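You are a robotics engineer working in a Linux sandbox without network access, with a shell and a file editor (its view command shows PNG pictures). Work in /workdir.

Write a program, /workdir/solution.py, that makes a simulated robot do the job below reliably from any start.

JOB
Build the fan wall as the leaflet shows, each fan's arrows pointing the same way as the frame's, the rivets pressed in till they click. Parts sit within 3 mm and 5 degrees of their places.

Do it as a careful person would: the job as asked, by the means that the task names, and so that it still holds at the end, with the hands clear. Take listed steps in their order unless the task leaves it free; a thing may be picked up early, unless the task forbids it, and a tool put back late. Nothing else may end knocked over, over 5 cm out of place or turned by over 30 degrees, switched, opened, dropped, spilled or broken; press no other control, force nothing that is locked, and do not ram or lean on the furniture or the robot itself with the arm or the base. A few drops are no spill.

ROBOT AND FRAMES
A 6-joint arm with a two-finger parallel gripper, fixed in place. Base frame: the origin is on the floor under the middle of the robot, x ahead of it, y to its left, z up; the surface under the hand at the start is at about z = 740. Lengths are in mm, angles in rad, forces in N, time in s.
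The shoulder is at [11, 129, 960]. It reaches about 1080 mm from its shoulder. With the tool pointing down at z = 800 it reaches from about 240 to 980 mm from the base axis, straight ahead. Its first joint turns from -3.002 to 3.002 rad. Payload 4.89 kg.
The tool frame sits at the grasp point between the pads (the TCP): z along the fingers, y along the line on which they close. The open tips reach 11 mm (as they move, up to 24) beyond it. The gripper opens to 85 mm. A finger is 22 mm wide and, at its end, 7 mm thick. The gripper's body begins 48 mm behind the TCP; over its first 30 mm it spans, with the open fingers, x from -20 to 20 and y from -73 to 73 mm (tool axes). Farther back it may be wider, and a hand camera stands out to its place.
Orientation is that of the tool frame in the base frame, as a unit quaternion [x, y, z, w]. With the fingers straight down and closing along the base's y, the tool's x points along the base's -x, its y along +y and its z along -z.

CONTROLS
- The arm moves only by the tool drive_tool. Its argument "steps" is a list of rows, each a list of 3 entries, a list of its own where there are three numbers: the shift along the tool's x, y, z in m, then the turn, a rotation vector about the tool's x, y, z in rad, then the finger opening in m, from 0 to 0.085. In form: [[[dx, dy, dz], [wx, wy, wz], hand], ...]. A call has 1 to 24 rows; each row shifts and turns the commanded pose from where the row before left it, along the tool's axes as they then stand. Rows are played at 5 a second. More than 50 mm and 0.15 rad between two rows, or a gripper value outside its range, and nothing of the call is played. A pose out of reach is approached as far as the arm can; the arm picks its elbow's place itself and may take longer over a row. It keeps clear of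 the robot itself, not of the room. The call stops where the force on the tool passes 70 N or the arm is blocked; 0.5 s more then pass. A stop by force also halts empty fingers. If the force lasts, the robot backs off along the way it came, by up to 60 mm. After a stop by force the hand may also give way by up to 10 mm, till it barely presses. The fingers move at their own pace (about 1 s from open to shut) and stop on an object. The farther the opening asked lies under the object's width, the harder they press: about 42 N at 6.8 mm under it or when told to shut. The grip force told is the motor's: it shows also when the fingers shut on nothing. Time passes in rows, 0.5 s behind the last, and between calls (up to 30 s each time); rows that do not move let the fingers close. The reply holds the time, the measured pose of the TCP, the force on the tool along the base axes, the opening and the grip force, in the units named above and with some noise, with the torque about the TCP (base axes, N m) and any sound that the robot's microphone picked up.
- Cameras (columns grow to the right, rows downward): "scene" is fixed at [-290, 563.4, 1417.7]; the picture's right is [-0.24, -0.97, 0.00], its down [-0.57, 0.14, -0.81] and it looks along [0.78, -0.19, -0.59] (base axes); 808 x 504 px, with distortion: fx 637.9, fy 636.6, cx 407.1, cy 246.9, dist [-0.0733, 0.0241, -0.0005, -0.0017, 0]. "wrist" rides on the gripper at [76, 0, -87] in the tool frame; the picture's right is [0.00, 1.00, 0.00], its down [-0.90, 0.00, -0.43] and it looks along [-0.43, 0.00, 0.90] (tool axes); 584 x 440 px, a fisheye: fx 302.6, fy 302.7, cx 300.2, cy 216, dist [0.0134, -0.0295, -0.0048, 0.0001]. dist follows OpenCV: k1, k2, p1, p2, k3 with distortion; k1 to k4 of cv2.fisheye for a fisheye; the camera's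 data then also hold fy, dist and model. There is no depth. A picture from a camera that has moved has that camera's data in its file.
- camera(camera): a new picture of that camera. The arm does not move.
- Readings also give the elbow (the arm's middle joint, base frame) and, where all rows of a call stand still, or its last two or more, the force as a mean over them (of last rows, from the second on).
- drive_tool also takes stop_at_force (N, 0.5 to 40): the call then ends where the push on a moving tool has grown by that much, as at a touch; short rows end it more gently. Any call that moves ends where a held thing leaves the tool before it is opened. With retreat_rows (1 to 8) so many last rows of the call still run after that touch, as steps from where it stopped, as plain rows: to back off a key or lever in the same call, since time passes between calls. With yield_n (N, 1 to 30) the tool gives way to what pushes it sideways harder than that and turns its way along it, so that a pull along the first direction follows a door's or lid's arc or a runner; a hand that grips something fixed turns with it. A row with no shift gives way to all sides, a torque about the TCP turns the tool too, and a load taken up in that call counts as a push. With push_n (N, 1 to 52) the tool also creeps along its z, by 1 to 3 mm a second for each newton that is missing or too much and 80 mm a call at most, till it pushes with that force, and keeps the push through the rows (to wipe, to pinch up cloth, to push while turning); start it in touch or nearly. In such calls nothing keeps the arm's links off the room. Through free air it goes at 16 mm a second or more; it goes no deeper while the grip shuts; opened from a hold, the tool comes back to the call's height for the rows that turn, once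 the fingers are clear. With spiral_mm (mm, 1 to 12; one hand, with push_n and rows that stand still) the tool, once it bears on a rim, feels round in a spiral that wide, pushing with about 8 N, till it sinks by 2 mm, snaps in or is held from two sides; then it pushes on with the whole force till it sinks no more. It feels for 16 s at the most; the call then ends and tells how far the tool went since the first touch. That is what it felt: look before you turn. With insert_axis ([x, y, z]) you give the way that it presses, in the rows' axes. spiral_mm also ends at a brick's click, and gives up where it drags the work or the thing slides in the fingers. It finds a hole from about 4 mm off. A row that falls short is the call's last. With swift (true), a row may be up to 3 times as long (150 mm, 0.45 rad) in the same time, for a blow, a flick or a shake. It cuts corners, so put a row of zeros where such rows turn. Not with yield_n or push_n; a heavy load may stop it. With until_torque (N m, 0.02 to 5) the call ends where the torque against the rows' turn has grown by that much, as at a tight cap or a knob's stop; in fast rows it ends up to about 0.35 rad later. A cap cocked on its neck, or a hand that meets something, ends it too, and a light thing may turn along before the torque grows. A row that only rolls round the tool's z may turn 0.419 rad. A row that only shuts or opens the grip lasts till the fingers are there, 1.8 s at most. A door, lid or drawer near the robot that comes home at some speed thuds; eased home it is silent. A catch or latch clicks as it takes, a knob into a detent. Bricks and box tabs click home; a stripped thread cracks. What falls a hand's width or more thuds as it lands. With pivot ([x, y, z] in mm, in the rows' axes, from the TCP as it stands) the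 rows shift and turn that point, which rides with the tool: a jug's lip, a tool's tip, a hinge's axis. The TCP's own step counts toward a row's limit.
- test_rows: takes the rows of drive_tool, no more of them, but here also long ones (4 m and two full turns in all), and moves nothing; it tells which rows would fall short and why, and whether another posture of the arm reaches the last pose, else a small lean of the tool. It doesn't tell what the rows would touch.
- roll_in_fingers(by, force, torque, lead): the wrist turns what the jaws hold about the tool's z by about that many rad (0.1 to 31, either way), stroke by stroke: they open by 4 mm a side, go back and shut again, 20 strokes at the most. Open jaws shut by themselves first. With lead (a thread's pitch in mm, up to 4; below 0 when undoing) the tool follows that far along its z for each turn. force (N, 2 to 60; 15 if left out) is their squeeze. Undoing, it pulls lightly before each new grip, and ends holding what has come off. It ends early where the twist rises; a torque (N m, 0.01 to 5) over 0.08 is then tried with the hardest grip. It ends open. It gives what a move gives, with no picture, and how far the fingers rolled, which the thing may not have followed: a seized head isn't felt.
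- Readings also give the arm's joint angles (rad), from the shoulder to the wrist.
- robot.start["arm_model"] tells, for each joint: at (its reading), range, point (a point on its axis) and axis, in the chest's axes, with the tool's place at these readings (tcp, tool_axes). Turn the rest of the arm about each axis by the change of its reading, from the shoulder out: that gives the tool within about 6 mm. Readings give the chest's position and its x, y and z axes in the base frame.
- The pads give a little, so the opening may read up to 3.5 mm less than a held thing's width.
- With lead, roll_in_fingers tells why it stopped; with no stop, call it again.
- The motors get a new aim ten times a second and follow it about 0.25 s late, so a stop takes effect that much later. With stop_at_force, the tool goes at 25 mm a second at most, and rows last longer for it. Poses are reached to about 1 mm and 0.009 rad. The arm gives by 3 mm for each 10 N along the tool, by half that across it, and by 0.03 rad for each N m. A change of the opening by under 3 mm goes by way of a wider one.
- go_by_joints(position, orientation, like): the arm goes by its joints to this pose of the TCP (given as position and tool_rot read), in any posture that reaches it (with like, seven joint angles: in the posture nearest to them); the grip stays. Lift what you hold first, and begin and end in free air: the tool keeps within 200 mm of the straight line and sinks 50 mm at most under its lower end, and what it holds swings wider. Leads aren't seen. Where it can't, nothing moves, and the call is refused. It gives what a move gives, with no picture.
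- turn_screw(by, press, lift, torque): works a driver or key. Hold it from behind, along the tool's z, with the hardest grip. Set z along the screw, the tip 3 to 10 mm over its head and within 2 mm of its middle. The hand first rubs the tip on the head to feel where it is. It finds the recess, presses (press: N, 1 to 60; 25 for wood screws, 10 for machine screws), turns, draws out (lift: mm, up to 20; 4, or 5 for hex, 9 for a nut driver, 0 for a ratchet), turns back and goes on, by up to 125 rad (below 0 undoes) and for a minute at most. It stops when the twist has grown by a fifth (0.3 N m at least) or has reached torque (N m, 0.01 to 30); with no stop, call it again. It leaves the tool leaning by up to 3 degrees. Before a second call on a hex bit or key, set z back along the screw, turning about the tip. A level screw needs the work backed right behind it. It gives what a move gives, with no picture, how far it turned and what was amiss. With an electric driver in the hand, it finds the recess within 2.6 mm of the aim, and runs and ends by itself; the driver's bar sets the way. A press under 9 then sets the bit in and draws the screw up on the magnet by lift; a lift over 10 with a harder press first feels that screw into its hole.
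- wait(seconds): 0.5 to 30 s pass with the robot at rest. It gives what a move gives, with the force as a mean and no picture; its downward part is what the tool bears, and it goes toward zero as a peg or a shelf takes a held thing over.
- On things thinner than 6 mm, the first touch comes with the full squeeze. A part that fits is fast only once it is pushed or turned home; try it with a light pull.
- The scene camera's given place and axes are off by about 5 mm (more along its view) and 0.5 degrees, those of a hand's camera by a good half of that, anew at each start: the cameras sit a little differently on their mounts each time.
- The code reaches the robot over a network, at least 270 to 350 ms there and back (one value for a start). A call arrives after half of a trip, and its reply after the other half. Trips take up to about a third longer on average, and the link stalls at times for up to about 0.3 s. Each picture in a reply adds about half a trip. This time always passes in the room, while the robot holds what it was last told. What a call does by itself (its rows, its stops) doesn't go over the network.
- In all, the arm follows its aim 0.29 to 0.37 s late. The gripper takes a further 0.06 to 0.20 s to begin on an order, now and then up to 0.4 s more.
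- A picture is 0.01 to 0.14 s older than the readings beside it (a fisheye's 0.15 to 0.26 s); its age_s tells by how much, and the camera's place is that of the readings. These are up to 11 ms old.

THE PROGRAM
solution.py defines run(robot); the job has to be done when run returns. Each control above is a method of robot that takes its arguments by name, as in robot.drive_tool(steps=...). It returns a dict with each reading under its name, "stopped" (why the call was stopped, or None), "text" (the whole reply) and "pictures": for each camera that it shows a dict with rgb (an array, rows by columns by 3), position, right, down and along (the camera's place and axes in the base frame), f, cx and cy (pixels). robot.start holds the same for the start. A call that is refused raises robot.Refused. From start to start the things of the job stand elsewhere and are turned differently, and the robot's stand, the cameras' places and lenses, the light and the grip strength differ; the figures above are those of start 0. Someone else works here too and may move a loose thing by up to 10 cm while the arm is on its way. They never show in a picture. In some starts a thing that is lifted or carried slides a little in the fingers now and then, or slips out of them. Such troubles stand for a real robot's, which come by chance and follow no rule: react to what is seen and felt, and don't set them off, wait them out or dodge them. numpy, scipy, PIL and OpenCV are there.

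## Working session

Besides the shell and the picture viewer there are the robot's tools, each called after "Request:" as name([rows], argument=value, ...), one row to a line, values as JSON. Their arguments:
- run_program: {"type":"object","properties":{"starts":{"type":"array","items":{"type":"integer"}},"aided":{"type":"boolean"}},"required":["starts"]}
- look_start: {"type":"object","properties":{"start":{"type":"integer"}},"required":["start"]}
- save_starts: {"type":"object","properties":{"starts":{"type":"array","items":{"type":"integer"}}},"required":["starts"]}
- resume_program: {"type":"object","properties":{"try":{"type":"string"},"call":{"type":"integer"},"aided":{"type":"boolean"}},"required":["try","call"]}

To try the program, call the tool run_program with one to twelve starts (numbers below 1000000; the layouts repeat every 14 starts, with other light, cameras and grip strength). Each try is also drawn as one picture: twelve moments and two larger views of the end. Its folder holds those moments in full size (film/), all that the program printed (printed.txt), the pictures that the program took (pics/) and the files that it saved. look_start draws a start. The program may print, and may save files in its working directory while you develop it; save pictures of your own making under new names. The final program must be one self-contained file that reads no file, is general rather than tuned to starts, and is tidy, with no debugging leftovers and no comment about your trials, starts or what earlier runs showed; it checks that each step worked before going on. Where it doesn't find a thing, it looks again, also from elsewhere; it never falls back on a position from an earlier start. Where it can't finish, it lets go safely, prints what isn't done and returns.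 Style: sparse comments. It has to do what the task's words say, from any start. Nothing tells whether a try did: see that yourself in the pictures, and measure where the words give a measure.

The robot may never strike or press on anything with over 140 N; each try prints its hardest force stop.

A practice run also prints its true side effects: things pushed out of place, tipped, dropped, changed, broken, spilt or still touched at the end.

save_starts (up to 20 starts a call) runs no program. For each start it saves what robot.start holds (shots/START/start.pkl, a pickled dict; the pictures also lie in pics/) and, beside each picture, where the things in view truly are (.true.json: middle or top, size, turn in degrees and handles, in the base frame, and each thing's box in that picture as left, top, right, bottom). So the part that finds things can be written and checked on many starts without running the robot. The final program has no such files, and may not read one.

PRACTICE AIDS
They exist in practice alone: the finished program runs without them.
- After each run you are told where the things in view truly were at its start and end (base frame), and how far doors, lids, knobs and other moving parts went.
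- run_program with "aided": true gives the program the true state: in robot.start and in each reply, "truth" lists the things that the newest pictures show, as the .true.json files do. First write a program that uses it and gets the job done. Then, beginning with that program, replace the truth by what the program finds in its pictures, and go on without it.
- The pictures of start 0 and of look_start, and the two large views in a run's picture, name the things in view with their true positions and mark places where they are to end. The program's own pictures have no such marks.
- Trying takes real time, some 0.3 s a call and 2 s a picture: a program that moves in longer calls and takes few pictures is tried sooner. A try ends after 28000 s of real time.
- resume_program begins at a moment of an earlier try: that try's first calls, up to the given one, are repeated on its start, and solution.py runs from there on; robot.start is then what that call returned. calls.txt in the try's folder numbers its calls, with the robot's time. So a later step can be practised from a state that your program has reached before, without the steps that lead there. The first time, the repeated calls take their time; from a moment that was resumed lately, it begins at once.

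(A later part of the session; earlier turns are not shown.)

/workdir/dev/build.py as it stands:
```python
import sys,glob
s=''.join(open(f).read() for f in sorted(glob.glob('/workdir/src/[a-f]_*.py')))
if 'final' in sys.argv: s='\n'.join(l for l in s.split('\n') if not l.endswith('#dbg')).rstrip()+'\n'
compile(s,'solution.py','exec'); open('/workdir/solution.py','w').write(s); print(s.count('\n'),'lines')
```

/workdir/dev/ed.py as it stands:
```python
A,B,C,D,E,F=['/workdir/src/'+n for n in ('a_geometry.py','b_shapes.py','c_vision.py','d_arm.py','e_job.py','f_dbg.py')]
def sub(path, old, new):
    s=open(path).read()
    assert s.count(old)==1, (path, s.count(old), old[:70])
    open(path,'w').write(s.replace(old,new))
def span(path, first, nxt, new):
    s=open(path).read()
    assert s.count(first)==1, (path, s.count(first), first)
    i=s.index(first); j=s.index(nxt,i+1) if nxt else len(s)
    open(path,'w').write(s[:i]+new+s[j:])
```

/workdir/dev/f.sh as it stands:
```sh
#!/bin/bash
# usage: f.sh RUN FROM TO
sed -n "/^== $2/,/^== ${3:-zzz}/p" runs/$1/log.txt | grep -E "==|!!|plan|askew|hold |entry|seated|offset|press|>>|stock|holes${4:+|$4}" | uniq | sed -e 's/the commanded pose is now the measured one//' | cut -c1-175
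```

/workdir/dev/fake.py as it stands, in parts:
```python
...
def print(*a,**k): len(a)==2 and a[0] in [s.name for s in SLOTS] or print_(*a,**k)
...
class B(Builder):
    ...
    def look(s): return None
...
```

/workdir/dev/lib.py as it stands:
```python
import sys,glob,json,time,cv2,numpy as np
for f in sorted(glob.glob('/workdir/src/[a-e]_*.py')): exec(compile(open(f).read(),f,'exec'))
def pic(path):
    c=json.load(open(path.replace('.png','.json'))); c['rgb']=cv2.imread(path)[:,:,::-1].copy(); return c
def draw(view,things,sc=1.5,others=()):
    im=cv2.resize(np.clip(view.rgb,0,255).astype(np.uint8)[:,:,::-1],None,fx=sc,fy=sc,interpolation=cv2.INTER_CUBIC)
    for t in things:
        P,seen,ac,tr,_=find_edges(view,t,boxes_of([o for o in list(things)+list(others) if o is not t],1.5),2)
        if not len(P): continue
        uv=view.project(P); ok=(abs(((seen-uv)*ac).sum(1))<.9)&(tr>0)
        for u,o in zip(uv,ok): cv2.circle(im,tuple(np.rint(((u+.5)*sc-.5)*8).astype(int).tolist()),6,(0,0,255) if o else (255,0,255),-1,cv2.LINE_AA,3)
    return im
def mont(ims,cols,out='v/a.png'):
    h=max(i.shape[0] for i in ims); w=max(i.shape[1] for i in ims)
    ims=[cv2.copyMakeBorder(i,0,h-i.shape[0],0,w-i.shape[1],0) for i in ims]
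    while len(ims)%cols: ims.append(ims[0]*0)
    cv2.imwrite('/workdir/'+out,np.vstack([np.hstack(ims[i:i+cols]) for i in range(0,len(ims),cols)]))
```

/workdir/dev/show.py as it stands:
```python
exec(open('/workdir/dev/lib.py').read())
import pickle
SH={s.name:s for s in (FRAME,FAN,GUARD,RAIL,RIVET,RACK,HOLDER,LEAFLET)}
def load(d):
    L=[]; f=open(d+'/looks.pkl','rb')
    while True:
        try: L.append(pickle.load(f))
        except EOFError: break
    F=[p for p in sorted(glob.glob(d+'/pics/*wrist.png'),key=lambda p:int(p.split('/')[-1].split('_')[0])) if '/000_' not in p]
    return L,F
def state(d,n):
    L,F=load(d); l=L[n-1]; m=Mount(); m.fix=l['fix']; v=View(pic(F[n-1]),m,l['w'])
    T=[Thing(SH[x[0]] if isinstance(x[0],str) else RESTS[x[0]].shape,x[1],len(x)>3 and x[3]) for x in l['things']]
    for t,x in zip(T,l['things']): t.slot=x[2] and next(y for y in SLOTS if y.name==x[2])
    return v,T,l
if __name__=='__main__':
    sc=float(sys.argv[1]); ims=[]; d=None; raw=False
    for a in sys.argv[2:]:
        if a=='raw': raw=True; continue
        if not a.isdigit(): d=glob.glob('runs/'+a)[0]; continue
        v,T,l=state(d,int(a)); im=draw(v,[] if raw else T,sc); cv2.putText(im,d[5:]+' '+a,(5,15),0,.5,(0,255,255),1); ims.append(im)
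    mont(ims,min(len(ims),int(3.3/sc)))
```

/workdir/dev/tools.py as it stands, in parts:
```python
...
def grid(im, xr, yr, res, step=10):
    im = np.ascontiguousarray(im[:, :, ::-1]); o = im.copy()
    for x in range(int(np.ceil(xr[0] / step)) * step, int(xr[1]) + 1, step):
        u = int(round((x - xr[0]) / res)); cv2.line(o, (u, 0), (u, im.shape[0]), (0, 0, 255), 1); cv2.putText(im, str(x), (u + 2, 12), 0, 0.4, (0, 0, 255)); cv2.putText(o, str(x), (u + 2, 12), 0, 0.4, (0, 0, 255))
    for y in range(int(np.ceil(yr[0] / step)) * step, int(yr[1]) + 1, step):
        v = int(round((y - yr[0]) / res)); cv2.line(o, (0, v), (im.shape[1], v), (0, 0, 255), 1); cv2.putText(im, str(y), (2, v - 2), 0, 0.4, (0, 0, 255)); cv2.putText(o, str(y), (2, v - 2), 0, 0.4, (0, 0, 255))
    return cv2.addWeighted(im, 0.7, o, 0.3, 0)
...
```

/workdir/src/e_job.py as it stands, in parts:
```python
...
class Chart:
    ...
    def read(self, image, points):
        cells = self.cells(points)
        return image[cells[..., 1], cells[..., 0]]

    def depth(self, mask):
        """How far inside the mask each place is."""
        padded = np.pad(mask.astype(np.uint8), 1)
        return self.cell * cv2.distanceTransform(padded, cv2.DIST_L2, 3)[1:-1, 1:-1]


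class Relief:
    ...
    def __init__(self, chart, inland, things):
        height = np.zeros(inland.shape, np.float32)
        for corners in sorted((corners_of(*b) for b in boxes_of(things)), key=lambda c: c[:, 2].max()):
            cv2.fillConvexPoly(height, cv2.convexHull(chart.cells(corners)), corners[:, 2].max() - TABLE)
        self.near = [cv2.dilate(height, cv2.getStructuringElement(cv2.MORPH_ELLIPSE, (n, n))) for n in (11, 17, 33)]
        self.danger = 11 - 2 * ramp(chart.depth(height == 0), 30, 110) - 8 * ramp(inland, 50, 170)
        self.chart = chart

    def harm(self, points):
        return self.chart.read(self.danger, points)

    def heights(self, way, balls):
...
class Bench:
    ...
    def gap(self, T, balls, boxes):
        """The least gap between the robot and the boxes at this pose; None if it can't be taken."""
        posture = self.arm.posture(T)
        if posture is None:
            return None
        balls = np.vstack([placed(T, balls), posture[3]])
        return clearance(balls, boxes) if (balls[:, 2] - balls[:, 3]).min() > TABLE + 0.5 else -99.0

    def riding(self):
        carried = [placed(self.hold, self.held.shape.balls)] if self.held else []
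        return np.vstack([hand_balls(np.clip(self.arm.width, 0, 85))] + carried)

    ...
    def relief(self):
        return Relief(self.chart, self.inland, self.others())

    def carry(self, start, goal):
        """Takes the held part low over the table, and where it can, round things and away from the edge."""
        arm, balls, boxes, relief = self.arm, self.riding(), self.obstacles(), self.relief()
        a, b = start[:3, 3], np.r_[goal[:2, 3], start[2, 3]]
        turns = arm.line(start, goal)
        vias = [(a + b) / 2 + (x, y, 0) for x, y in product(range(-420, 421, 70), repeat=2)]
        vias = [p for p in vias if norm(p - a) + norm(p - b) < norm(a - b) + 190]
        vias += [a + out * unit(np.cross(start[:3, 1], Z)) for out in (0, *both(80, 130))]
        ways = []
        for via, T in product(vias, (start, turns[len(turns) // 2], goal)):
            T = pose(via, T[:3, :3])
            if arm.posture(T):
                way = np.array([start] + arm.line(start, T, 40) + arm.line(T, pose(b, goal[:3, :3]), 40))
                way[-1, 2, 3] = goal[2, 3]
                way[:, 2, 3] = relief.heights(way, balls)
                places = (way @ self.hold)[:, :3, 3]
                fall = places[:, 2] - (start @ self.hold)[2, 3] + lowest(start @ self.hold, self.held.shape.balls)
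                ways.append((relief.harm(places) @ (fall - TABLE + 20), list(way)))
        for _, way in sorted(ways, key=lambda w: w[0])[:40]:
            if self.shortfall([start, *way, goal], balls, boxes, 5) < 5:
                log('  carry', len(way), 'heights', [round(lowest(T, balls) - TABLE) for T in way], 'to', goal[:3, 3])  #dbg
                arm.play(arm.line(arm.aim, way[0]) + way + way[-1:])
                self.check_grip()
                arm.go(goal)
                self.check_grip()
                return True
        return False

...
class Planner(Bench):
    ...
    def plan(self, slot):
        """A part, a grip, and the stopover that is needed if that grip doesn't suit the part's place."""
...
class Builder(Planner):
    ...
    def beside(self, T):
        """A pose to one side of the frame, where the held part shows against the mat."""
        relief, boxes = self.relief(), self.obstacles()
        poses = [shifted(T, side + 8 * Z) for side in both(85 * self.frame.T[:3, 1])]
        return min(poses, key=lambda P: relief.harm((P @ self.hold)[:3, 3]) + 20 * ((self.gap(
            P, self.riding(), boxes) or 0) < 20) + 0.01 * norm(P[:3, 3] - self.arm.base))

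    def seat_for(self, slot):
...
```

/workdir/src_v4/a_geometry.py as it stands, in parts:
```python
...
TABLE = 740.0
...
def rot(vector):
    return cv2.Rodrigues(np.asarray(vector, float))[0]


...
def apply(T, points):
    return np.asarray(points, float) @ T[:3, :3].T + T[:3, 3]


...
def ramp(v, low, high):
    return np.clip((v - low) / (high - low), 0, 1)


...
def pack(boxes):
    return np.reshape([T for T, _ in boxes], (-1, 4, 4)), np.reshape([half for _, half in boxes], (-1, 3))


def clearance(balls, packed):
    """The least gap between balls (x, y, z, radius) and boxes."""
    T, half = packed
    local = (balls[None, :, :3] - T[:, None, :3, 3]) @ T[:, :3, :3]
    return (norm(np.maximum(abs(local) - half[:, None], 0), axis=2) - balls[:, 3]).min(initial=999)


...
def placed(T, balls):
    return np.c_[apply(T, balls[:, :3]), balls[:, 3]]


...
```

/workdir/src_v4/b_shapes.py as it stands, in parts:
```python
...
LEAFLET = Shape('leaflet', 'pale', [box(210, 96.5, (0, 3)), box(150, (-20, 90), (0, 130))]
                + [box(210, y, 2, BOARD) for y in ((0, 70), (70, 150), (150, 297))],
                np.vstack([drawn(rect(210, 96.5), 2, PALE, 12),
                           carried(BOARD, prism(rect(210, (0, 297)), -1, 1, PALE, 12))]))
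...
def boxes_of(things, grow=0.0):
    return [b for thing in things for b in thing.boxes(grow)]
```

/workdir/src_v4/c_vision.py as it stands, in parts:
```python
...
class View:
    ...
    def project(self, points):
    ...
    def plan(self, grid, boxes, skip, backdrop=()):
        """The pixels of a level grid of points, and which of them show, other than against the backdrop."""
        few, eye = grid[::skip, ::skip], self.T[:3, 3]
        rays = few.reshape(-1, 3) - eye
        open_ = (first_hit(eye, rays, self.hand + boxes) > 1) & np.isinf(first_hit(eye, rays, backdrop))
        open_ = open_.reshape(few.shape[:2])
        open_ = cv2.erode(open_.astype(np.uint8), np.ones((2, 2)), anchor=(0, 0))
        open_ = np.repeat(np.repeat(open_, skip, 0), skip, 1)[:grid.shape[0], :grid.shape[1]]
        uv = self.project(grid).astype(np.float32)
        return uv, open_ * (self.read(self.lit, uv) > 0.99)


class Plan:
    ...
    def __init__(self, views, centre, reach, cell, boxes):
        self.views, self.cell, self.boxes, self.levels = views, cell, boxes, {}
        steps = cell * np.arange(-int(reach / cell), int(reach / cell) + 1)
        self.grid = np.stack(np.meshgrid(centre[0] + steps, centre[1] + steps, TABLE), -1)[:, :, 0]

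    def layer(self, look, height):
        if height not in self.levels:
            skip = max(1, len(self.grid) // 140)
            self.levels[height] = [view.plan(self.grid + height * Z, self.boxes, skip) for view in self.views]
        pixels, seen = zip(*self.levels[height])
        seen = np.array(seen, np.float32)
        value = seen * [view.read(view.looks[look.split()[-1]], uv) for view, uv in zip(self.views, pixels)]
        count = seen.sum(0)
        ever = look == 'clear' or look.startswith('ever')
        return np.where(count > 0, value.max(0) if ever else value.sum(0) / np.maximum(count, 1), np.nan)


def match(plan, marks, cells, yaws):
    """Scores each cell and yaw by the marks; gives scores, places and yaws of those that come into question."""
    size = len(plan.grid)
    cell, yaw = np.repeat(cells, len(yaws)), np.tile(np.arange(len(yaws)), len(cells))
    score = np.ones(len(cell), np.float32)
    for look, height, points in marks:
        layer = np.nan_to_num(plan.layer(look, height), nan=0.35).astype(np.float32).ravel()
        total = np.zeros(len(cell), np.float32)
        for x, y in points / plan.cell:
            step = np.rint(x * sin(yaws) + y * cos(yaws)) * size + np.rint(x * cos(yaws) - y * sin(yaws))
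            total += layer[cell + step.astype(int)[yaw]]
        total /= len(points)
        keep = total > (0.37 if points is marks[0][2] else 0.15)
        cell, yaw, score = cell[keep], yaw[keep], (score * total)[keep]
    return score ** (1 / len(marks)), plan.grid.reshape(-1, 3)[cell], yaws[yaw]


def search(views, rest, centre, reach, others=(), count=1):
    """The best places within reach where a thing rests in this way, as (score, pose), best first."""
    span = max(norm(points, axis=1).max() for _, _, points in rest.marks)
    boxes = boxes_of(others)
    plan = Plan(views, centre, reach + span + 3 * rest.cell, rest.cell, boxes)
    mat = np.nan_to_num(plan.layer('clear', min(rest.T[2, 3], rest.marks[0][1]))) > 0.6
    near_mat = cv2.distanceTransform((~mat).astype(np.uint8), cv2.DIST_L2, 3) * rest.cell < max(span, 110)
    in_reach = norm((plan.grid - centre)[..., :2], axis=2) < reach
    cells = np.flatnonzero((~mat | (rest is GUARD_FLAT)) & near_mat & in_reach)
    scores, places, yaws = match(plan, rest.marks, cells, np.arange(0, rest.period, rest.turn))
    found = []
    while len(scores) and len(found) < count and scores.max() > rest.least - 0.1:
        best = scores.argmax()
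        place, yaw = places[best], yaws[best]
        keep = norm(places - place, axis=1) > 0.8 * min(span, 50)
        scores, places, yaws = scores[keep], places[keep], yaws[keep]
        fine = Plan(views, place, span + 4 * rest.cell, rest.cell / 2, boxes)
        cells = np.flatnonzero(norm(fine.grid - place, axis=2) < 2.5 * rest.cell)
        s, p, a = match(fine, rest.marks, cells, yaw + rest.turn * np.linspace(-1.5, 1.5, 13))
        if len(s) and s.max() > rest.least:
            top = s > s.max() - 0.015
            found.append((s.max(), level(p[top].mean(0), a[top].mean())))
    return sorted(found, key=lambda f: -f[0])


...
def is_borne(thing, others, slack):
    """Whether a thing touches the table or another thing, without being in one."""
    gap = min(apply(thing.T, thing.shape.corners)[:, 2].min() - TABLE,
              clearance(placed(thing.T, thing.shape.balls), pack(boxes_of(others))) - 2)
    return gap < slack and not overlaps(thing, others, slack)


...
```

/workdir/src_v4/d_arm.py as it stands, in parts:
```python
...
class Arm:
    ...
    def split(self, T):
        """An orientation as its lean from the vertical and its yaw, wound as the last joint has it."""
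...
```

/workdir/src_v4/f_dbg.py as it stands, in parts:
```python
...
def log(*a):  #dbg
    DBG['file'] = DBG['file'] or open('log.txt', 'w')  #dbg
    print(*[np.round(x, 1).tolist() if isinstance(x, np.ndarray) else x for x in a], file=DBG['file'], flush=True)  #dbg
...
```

```bash
cd /workdir; python - <<'EOF'
exec(open('dev/ed.py').read())
span(C, "def match(plan, marks, cells, yaws):", "def search(views", '''def match(plan, marks, cells, yaws):
    """Scores each cell and yaw by the marks; gives scores, places and yaws of those that come into question."""
    size, found = len(plan.grid), []
    layers = [np.nan_to_num(plan.layer(look, height), nan=0.35).astype(np.float32).ravel() for look, height, _ in marks]
    for yaw in yaws:
        cell, score = cells, np.ones(len(cells), np.float32)
        for layer, (_, _, points) in zip(layers, marks):
            steps = np.rint(points / plan.cell @ rot(Z * yaw)[:2, :2].T).astype(int) @ (1, size)
            total = sum(layer[cell + step] for step in steps) / len(steps)
            keep = total > (0.37 if layer is layers[0] else 0.15)
            cell, score = cell[keep], (score * total)[keep]
        score = score ** (1 / len(marks))
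        keep = score > 0.44
        found.append((score[keep], cell[keep], np.full(keep.sum(), yaw)))
    score, cell, yaw = map(np.concatenate, zip(*found))
    return score, plan.grid.reshape(-1, 3)[cell], yaw


''')
EOF
python dev/mem.py 019_start39; python dev/show.py 1.4 019_start38 49 50 raw; ls runs/019_start38/film
```

```text
base 190 ['leaflet', 'frame']
frame 6 11.1s 485 [0.957, 0.869, 0.859, 0.854, 0.853, 0.85]
leaflet 6 16.3s 485 [0.885, 0.878, 0.861, 0.859, 0.858, 0.848]
top rail 1 5.7s 485 [0.803]
fan 6 2.1s 485 [0.981, 0.888, 0.885, 0.654, 0.645, 0.582]
rack 6 2.9s 485 [0.933, 0.886, 0.861, 0.843, 0.833, 0.813]
guard 6 11.2s 1253 [0.945, 0.927, 0.922, 0.918, 0.917, 0.916]
holder 6 3.2s 1253 [0.92, 0.823, 0.817, 0.76, 0.757, 0.734]
rivet 4 2.7s 1253 [0.999, 0.989, 0.987, 0.948]
fan 6 2.9s 1253 [0.874, 0.79, 0.699, 0.698, 0.687, 0.665]
fan 6 2.4s 1253 [0.93, 0.889, 0.888, 0.821, 0.798, 0.796]
guard 6 5.0s 1253 [0.97, 0.961, 0.954, 0.937, 0.931, 0.928]
top rail 3 4.1s 1253 [0.783, 0.775, 0.624]
top rail 3 4.6s 1253 [0.788, 0.785, 0.649]
rivet 5 5.8s 1253 [0.971, 0.922, 0.898, 0.868, 0.731]
00_0s.png
01_37s.png
02_143s.png
03_280s.png
04_432s.png
05_709s.png
06_973s.png
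07_1209s.png
08_1510s.png
09_2066s.png
10_2559s.png
11_3032s.png
```

View /workdir/runs/019_start38/pics/001_scene.png

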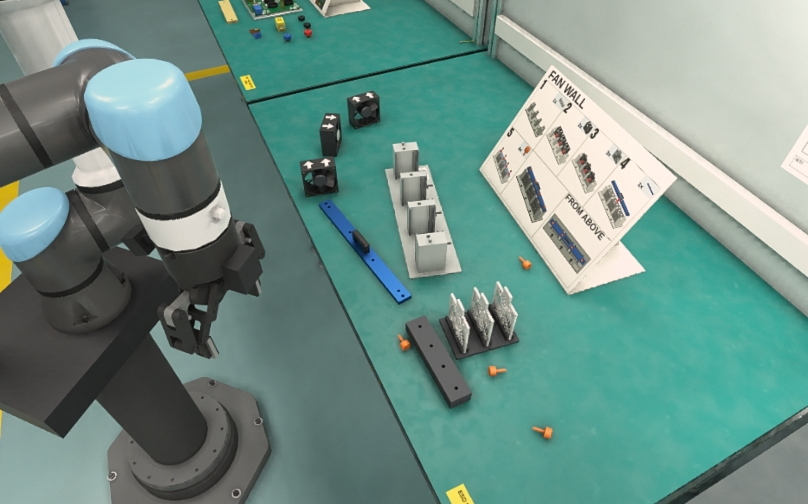

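```bash
cd /workdir; python - <<'EOF'
exec(open('dev/ed.py').read())
sub(C, """        score = score ** (1 / len(marks))
        keep = score > 0.44
        found.append((score[keep], cell[keep], np.full(keep.sum(), yaw)))
""", """        keep = np.argsort(-score)[:15000]
        found.append((score[keep] ** (1 / len(marks)), cell[keep], np.full(len(keep), yaw)))
""")
sub(C, """        uv = self.project(grid).astype(np.float32)
""", """        uv = np.vstack([self.project(strip).astype(np.float32) for strip in np.array_split(grid, len(grid) // 99 + 1)])
""")
EOF
python dev/mem.py 019_start39
```

```text
base 190 ['leaflet', 'frame']
frame 6 11.8s 518 [0.957, 0.869, 0.859, 0.854, 0.853, 0.85]
leaflet 6 18.2s 518 [0.885, 0.878, 0.861, 0.859, 0.858, 0.848]
top rail 1 5.6s 518 [0.803]
fan 6 2.5s 518 [0.981, 0.888, 0.885, 0.654, 0.645, 0.582]
rack 6 3.3s 518 [0.933, 0.886, 0.861, 0.843, 0.833, 0.813]
guard 6 8.4s 557 [0.945, 0.927, 0.922, 0.918, 0.917, 0.916]
holder 6 3.2s 557 [0.92, 0.823, 0.817, 0.76, 0.757, 0.734]
rivet 4 2.3s 557 [0.999, 0.989, 0.987, 0.948]
fan 6 2.8s 557 [0.874, 0.79, 0.699, 0.698, 0.687, 0.665]
fan 6 2.4s 557 [0.93, 0.889, 0.888, 0.821, 0.798, 0.796]
guard 6 3.9s 557 [0.97, 0.961, 0.954, 0.937, 0.931, 0.928]
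top rail 3 4.4s 557 [0.783, 0.775, 0.624]
top rail 3 4.3s 557 [0.788, 0.785, 0.649]
rivet 5 4.7s 597 [0.971, 0.922, 0.898, 0.868, 0.731]
```

```bash
cd /workdir; python - <<'EOF'
exec(open('dev/ed.py').read())
sub(C, "[:15000]", "[:500000 // len(yaws)]")
EOF
python dev/mem.py 019_start39; grep -n "look 49" -B3 -A12 runs/019_start38/log.txt | cut -c1-160 | head -30
```

```text
base 191 ['leaflet', 'frame']
frame 6 11.5s 278 [0.957, 0.869, 0.859, 0.854, 0.853, 0.85]
leaflet 6 21.9s 278 [0.885, 0.878, 0.861, 0.859, 0.858, 0.848]
top rail 1 5.4s 302 [0.803]
fan 6 2.4s 302 [0.981, 0.888, 0.885, 0.654, 0.645, 0.582]
rack 6 2.8s 302 [0.933, 0.886, 0.861, 0.843, 0.833, 0.813]
guard 6 7.0s 559 [0.945, 0.927, 0.922, 0.918, 0.917, 0.916]
holder 6 2.8s 559 [0.92, 0.823, 0.817, 0.76, 0.757, 0.734]
rivet 4 2.1s 559 [0.999, 0.989, 0.987, 0.948]
fan 6 2.5s 559 [0.874, 0.79, 0.699, 0.698, 0.687, 0.665]
fan 6 2.0s 559 [0.93, 0.889, 0.888, 0.821, 0.798, 0.796]
guard 6 3.2s 559 [0.97, 0.961, 0.954, 0.937, 0.931, 0.928]
top rail 3 3.4s 559 [0.783, 0.775, 0.624]
top rail 3 3.3s 559 [0.788, 0.785, 0.649]
rivet 5 3.8s 596 [0.971, 0.922, 0.898, 0.868, 0.731]
423-  travel 0 short 0.0 to [656.6, 255.0, 975.3]
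424-    21  at [656.4, 254.6, 975.6] err [-0.1, -0.4, 0.3] [1.6, -4.1, -0.3] F [0.0, 0.1, -0.2] M [-2.0, 2.0, 2.0] w 84.6
425-    2  at [656.3, 254.7, 975.5] err [-0.3, -0.3, 0.1] [1.6, -4.1, -0.2] F [-0.2, -0.2, 0.4] M [1.0, -3.0, -5.0] w 84.6
426:  look 49 t 666.8 w 84.6
427-  travel 0 short 0.0 to [484.7, 306.5, 920.1]
428-    8  at [485.3, 304.9, 917.8] err [0.6, -1.5, -2.3] [-3.0, -5.7, -0.6] F [-0.1, -0.6, 0.0] M [-2.0, -4.0, 2.0] w 84.6
429-    2  at [485.3, 305.0, 917.5] err [0.6, -1.4, -2.6] [-1.9, -4.1, -0.2] F [-0.8, -0.9, -0.4] M [-2.0, -4.0, -1.0] w 84.6
430-  look 50 t 672.3 w 84.6
431-  travel 0 short 0.0 to [557.3, 454.2, 890.2]
432-    8  at [557.4, 454.3, 889.7] err [0.1, 0.1, -0.5] [-5.1, 1.8, -1.9] F [-0.4, 0.1, 0.2] M [3.0, 0.0, 0.0] w 84.6
433-    2  at [557.3, 454.2, 889.8] err [0.0, 0.0, -0.4] [-5.1, 1.8, -1.9] F [0.0, -0.4, -1.1] M [-2.0, -1.0, 0.0] w 84.6
434-  look 51 t 677.8 w 84.6
435-  travel 0 short 0.0 to [651.2, 294.3, 978.0]
436-    19  at [651.4, 294.6, 977.4] err [0.2, 0.3, -0.5] [-3.9, -2.7, -3.9] F [-0.6, -0.1, 0.1] M [3.0, -1.0, 0.0] w 84.6
437-    2  at [651.2, 294.8, 977.4] err [0.0, 0.5, -0.5] [-3.9, -2.7, -4.0] F [-0.2, 0.7, 0.9] M [0.0, 0.0, 2.0] w 84.6
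438-  look 52 t 685.5 w 84.6
```

View /workdir/v/a.png

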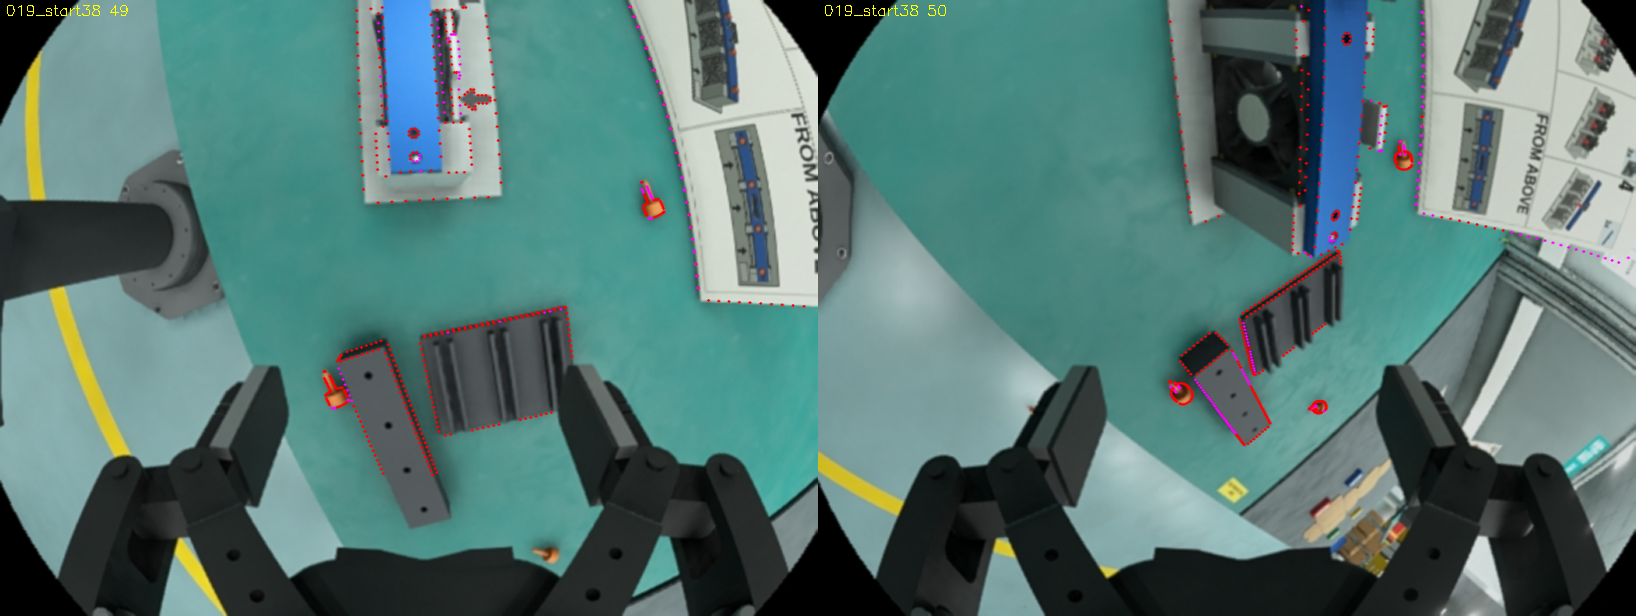

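```bash
cd /workdir; cat > dev/slips.py <<'EOF'
import glob,re,ast,numpy as np,sys
n=0
for d in sorted(glob.glob('runs/01[5-9]_*')+glob.glob('runs/0[2-9]?_*')):
    try: L=open(d+'/log.txt').read().split('\n')
    except: continue
    slot=''
    for i,l in enumerate(L):
        if l.startswith('=='): slot=l[3:]
        if slot.startswith(sys.argv[1]) and l.startswith('!!') and ('held thing' in l or 'slipped' in l):
            ats=[np.array(ast.literal_eval(re.search(r'at (\[.*?\])',x).group(1))) for x in L[:i] if ' at [' in x][-2:]
            thud=any('thud' in x for x in L[i-3:i])
            f=next((x for x in L[i:i+90] if x.startswith('  stock '+sys.argv[1][:3]) or x.startswith('==')),'')
            s=''
            if 'stock' in f:
                p=np.array(ast.literal_eval(re.search(r'(\[.*?\])',f).group(1)))
                a,b=ats[0][:2],ats[1][:2]; t=np.clip((p[:2]-a)@(b-a)/((b-a)@(b-a)+1e-9),0,1)
                s='off path %.0f t %.1f %s'%(np.linalg.norm(a+t*(b-a)-p[:2]),t,f.split()[1])
            print(d[5:],slot,'z %.0f>%.0f'%(ats[0][2]-740,ats[1][2]-740),'thud'*thud,s)
EOF
python dev/slips.py rivet; dev/f.sh 019_start40 "rivet 2" "rivet 3" "grasp" | head -40
```

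```text
015_start0 rivet 3 z 49>48  off path 57 t 0.0 rivet(askew
015_start1 rivet 1 z 46>160 thud off path 76 t 1.0 rivet(90)
017_start12 rivet 3 z 136>137  off path 51 t 1.0 rivet(askew
017_start12 rivet 4 z 28>48  off path 5 t 1.0 rivet(180)
017_start12 rivet 4 z 48>46  off path 5 t 0.7 rivet(180)
019_start38 rivet 1 z 80>157 thud 
019_start38 rivet 3 z 48>63  off path 18 t 0.0 rivet(90)
019_start40 rivet 2 z 48>47  off path 9 t 0.0 rivet(180)
019_start40 rivet 2 z 110>182 thud off path 62 t 0.5 rivet(90)
019_start40 rivet 3 z 45>56  off path 15 t 0.0 rivet(90)
== rivet 2
  holes top rail(0) q0.96 [516.1, 592.2, 843.2] truth[0.3, 0.9, -0.2] tilt 0 off [-0.4, -0.4, 0.0]
  plan rivet(90) q0.64 [563.1, 388.3, 748.5] truth[0.3, 0.8, -0.5] tilt 90 w 17 cost 0.0 z [-0.5, 0.3, -0.8] None
  grasp 16.5 17
== rivet 2
  hold rivet(8) q0.73 [479.4, 622.9, 875.0] truth[-0.0, 0.2, -0.1] tilt 8 shift [0.0, -0.4, -0.7] 1
  offset 0.0 top rail(0) q0.66 [518.1, 592.4, 842.5] truth[-1.8, 0.8, 0.5] tilt 0 39.84940761106998 off [2.0, 0.2, -0.7]
!! rivet 2 is out of reach
  hold rivet(90) q0.89 [233.7, 648.2, 792.7] truth[-0.3, 1.0, 0.3] tilt 90 shift [0.1, -0.1, 0.2] 0
== rivet 2
  holes top rail(0) q0.87 [516.5, 592.0, 843.2] truth[-0.1, 1.1, -0.2] tilt 0 off [-0.3, -0.0, 0.0]
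  plan rivet(90) q0.64 [232.8, 647.7, 748.5] truth[-0.4, -2.5, 0.5] tilt 90 w 17 cost 0.0 z [-0.4, -0.4, -0.8] None
  grasp 16.3 17
== rivet 2
   >> ['stopped in row 1: the held thing left the tool; ']
!! stopped in row 1: the held thing left the tool; 
  stock rivet(180) q0.82 [251.7, 665.5, 755.5] truth[-0.3, -0.3, -0.5] tilt 180
== rivet 2
  holes top rail(0) q0.92 [516.4, 591.9, 843.2] truth[0.0, 1.2, -0.2] tilt 0 off [-0.1, -0.1, 0.0]
  plan rivet(90) q0.73 [392.2, 545.7, 748.5] truth[-1.8, 0.5, -0.5] tilt 90 w 17 cost 0.0 z [0.5, -0.2, -0.8] None
  grasp 16.6 17
== rivet 2
   >> ['heard: thud', 'stopped in row 6: the held thing left the tool; ']
!! stopped in row 6: the held thing left the tool; 
  stock rivet(90) q0.79 [406.7, 558.5, 748.5] truth[-0.4, 0.7, 0.5] tilt 90
== rivet 2
  holes top rail(0) q0.87 [516.6, 591.7, 843.2] truth[-0.2, 1.4, -0.2] tilt 0 off [-0.0, 0.1, 0.0]
  plan rivet(90) q0.79 [406.7, 558.5, 748.5] truth[-0.4, 0.7, 0.5] tilt 90 w 17 cost 3.0 z [-0.0, -0.0, -1.0] [323.8, 534.4, 748.5]
  grasp 16.6 17.0
== rivet 2
  holes top rail(0) q0.93 [516.5, 592.0, 843.2] truth[-0.2, 1.2, -0.2] tilt 0 off [0.1, -0.2, 0.0]
  plan rivet(90) q0.79 [315.2, 531.0, 748.5] truth[-1.9, 4.1, 0.5] tilt 90 w 17 cost 0.0 z [-0.5, -0.2, -0.8] None
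  grasp 16.5 17
== rivet 2
  hold rivet(0) q0.65 [479.9, 626.8, 874.8] truth[-0.6, -0.6, -0.7] tilt 0 shift [-0.5, -0.3, 1.0] 0
  offset 0.0 top rail(0) q0.66 [518.8, 592.4, 842.5] truth[-2.4, 0.8, 0.5] tilt 0 40.29091966100025 off [2.2, 0.4, -0.7]
  entry (0, 0) left 8.4 short 0 doubt 0.2
  entry (-1.4, 0) left 11.2 short 0 doubt 0.2
  entry (1.4, 0) left 1.1 short 0 doubt 0.2
== rivet 2
```

```bash
cd /workdir; grep -n "levels\|\.harm\|danger" src/*.py; python - <<'EOF'
exec(open('dev/ed.py').read())
span(C, "    def layer(self, look, height):", "def match(", '''    def layer(self, look, height):
        """The mean of a look over the pictures that show each place, or its most if it only has to show once."""
        if height != self.height:
            skip = max(1, len(self.grid) // 140)
            self.height, self.pixels = height, [v.plan(self.grid + height * Z, self.boxes, skip) for v in self.views]
        total, most, count = np.zeros((3, *self.grid.shape[:2]), np.float32)
        for view, (uv, seen) in zip(self.views, self.pixels):
            value = seen * view.read(view.looks[look.split()[-1]], uv)
            total, most, count = total + value, np.maximum(most, value), count + seen
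        ever = look == 'clear' or look.startswith('ever')
        return np.where(count > 0, most if ever else total / np.maximum(count, 1), np.nan)


''')
sub(C, "self.views, self.cell, self.boxes, self.levels = views, cell, boxes, {}", "self.views, self.cell, self.boxes, self.height, self.pixels = views, cell, boxes, None, []")
sub(E, """        self.danger = 11 - 2 * ramp(chart.depth(height == 0), 30, 110) - 8 * ramp(inland, 50, 170)
        self.chart = chart

    def harm(self, points):
        return self.chart.read(self.danger, points)
""", """        self.chart, self.inland, self.free = chart, inland, ramp(chart.depth(height == 0), 30, 110)

    def harm(self, points, fall):
        inland, free = (self.chart.read(image, points) for image in (self.inland, self.free))
        return (fall + 20) * (3 - 2 * free) + 4000 * np.exp(-inland / (15 + 0.6 * fall))
""")
sub(E, "ways.append((relief.harm(places) @ (fall - TABLE + 20), list(way)))", "ways.append((relief.harm(places, np.maximum(fall - TABLE, 0)).sum(), list(way)))")
sub(E, """        return min(poses, key=lambda P: relief.harm((P @ self.hold)[:3, 3]) + 20 * ((self.gap(
            P, self.riding(), boxes) or 0) < 20) + 0.01 * norm(P[:3, 3] - self.arm.base))
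""", """
        def cost(P):
            tight = (self.gap(P, self.riding(), boxes) or 0) < 20
            return relief.harm((P @ self.hold)[:3, 3], 40) + 1200 * tight + 0.6 * norm(P[:3, 3] - self.arm.base)

        return min(poses, key=cost)
""")
EOF
python dev/mem.py 019_start39; cat dev/fake.py | head -50
```

```text
src/c_vision.py:90:        self.views, self.cell, self.boxes, self.levels = views, cell, boxes, {}
src/c_vision.py:95:        if height not in self.levels:
src/c_vision.py:97:            self.levels[height] = [view.plan(self.grid + height * Z, self.boxes, skip) for view in self.views]
src/c_vision.py:98:        pixels, seen = zip(*self.levels[height])
src/e_job.py:31:        self.danger = 11 - 2 * ramp(chart.depth(height == 0), 30, 110) - 8 * ramp(inland, 50, 170)
src/e_job.py:35:        return self.chart.read(self.danger, points)
src/e_job.py:163:                ways.append((relief.harm(places) @ (fall - TABLE + 20), list(way)))
src/e_job.py:608:        return min(poses, key=lambda P: relief.harm((P @ self.hold)[:3, 3]) + 20 * ((self.gap(
base 189 ['leaflet', 'frame']
frame 6 8.5s 252 [0.957, 0.869, 0.859, 0.854, 0.853, 0.85]
leaflet 6 15.1s 252 [0.885, 0.878, 0.861, 0.859, 0.858, 0.848]
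top rail 1 5.3s 252 [0.803]
fan 6 2.5s 257 [0.981, 0.888, 0.885, 0.654, 0.645, 0.582]
rack 6 2.6s 268 [0.933, 0.886, 0.861, 0.843, 0.833, 0.813]
guard 6 10.0s 415 [0.945, 0.927, 0.922, 0.918, 0.917, 0.916]
holder 6 2.6s 415 [0.92, 0.823, 0.817, 0.76, 0.757, 0.734]
rivet 4 2.3s 415 [0.999, 0.989, 0.987, 0.948]
fan 6 2.4s 415 [0.874, 0.79, 0.699, 0.698, 0.687, 0.665]
fan 6 2.0s 415 [0.93, 0.889, 0.888, 0.821, 0.798, 0.796]
guard 6 3.2s 415 [0.97, 0.961, 0.954, 0.937, 0.931, 0.928]
top rail 3 3.6s 415 [0.783, 0.775, 0.624]
top rail 3 4.3s 415 [0.788, 0.785, 0.649]
rivet 5 4.7s 415 [0.971, 0.922, 0.898, 0.868, 0.731]
exec(open('/workdir/dev/lib.py').read())
import pickle
LOG=[]
print_=print
def print(*a,**k): len(a)==2 and a[0] in [s.name for s in SLOTS] or print_(*a,**k)
def log(*a): LOG.append(' '.join(str(np.round(x,1).tolist() if isinstance(x,np.ndarray) else x) for x in a))
def note(r): pass
def seen(*a): pass
def tell(t): return '%s %s'%(t.shape.name,t.T[:3,3].round())
def layout(i):
    T=[]
    fs=[json.load(open(f)) for f in glob.glob('shots/%d/pics/*.true.json'%i)]
    for d in glob.glob('runs/009_start%d/log.json'%(i+14)): fs.append(json.load(open(d)))
    for J in fs:
        for t in (J['things'] if isinstance(J,dict) else J):
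            if not any(u['name']==t['name'] and norm(np.subtract(u['centre'],t['centre']))<12 for u in T): T.append(t)
    R={'fan frame':FRAME_STANDS,'bay fan':FAN_STANDS,'finger guard':GUARD_STANDS,'top rail':RAIL_LIES,'push rivet':RIVET_LIES,'guard rack':RACK_STANDS,'rivet holder':HOLDER_STANDS,'leaflet':LEAFLET_STANDS}
    out=[]
    for t in T:
        if t['name'] not in R: continue
        r=R[t['name']]; y=deg(t['yaw']); p=np.array(t['centre'][:2]+[740.])
        if r is RIVET_LIES: y+=pi/2; p-=9.25*toward(y)
        out.append(Thing(r.shape,level(p,y)@r.T))
    return out
class Fake:
    Refused=ValueError
    def __init__(s,i):
        s.start=pickle.load(open('shots/%d/start.pkl'%i,'rb')); s.T=pose(s.start['position'],Rotation.from_quat(s.start['tool_rot']).as_matrix()); s.rows=0; s.b=None
    def drive_tool(s,steps,**k):
        for d,w,h in steps:
            assert norm(d)<=.05 and norm(w)<=.15,(d,w)
            s.T=s.T@pose(np.array(d)*1000,rot(w)); s.rows+=1
            if not s.b.arm.posture(s.T): log('!! UNREACHABLE',s.T[:3,3])
        return dict(position=s.T[:3,3].copy(),tool_rot=Rotation.from_matrix(s.T[:3,:3]).as_quat(),width=h*1000 or s.b.w,stopped=None,ft_force=[0,0,0],torque=[0,0,0],text='heard: snap')
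class B(Builder):
    w=0
    def look(s): return None
    def track_frame(s,*a): pass
    def confirm(s,*a): return True
    def measure_hold(s,*a): return True
    def offset(s,*a): return 0.0
    def push(s,*a): super().push(*a); return True
    def inspect(s,p): return True
    def room_on_mat(s,p):
        f=s.frame.T; rail=s.rail0; n=f[:3,1]*np.sign(f[:3,1]@(f[:3,3]-s.arm.base))
        return min(100,((p[:,:3]-rail)@n).min()+40)
    def find_holes(s,slot): assert s.peek(apply(s.frame.T, slot.T[:3, 3]), 190, -90)
    def pick(s,part,grip): s.w=grip.width; super().pick(part,grip)
    def set_down(s,*a):
        f=s.arm.sink; s.arm.sink=lambda h,force,step=4: f(h+6,force)
```

```bash
cd /workdir; python - <<'EOF'
exec(open('dev/ed.py').read())
sub(C, """    \"\"\"Whether a thing touches the table or another thing, without being in one.\"\"\"
    gap = min(apply(thing.T, thing.shape.corners)[:, 2].min() - TABLE,
              clearance(placed(thing.T, thing.shape.balls), pack(boxes_of(others))) - 2)
""", """    \"\"\"Whether a thing touches the table or a thing that it could lie on, without being in one.\"\"\"
    beds = pack(boxes_of(t for t in others if t.shape is not LEAFLET))
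    gap = min(apply(thing.T, thing.shape.corners)[:, 2].min() - TABLE,
              clearance(placed(thing.T, thing.shape.balls), beds) - 2)
""")
EOF
python dev/build.py; timeout 500 python dev/fake.py 1,10,11 2>&1 | tail -8 | cut -c1-200
```

```text
1862 lines
1 left [] rows 1780 13s stops 3 short [] []
10 left [] rows 1739 16s stops 3 short [] []
11 left [] rows 1707 12s stops 3 short [] []
```

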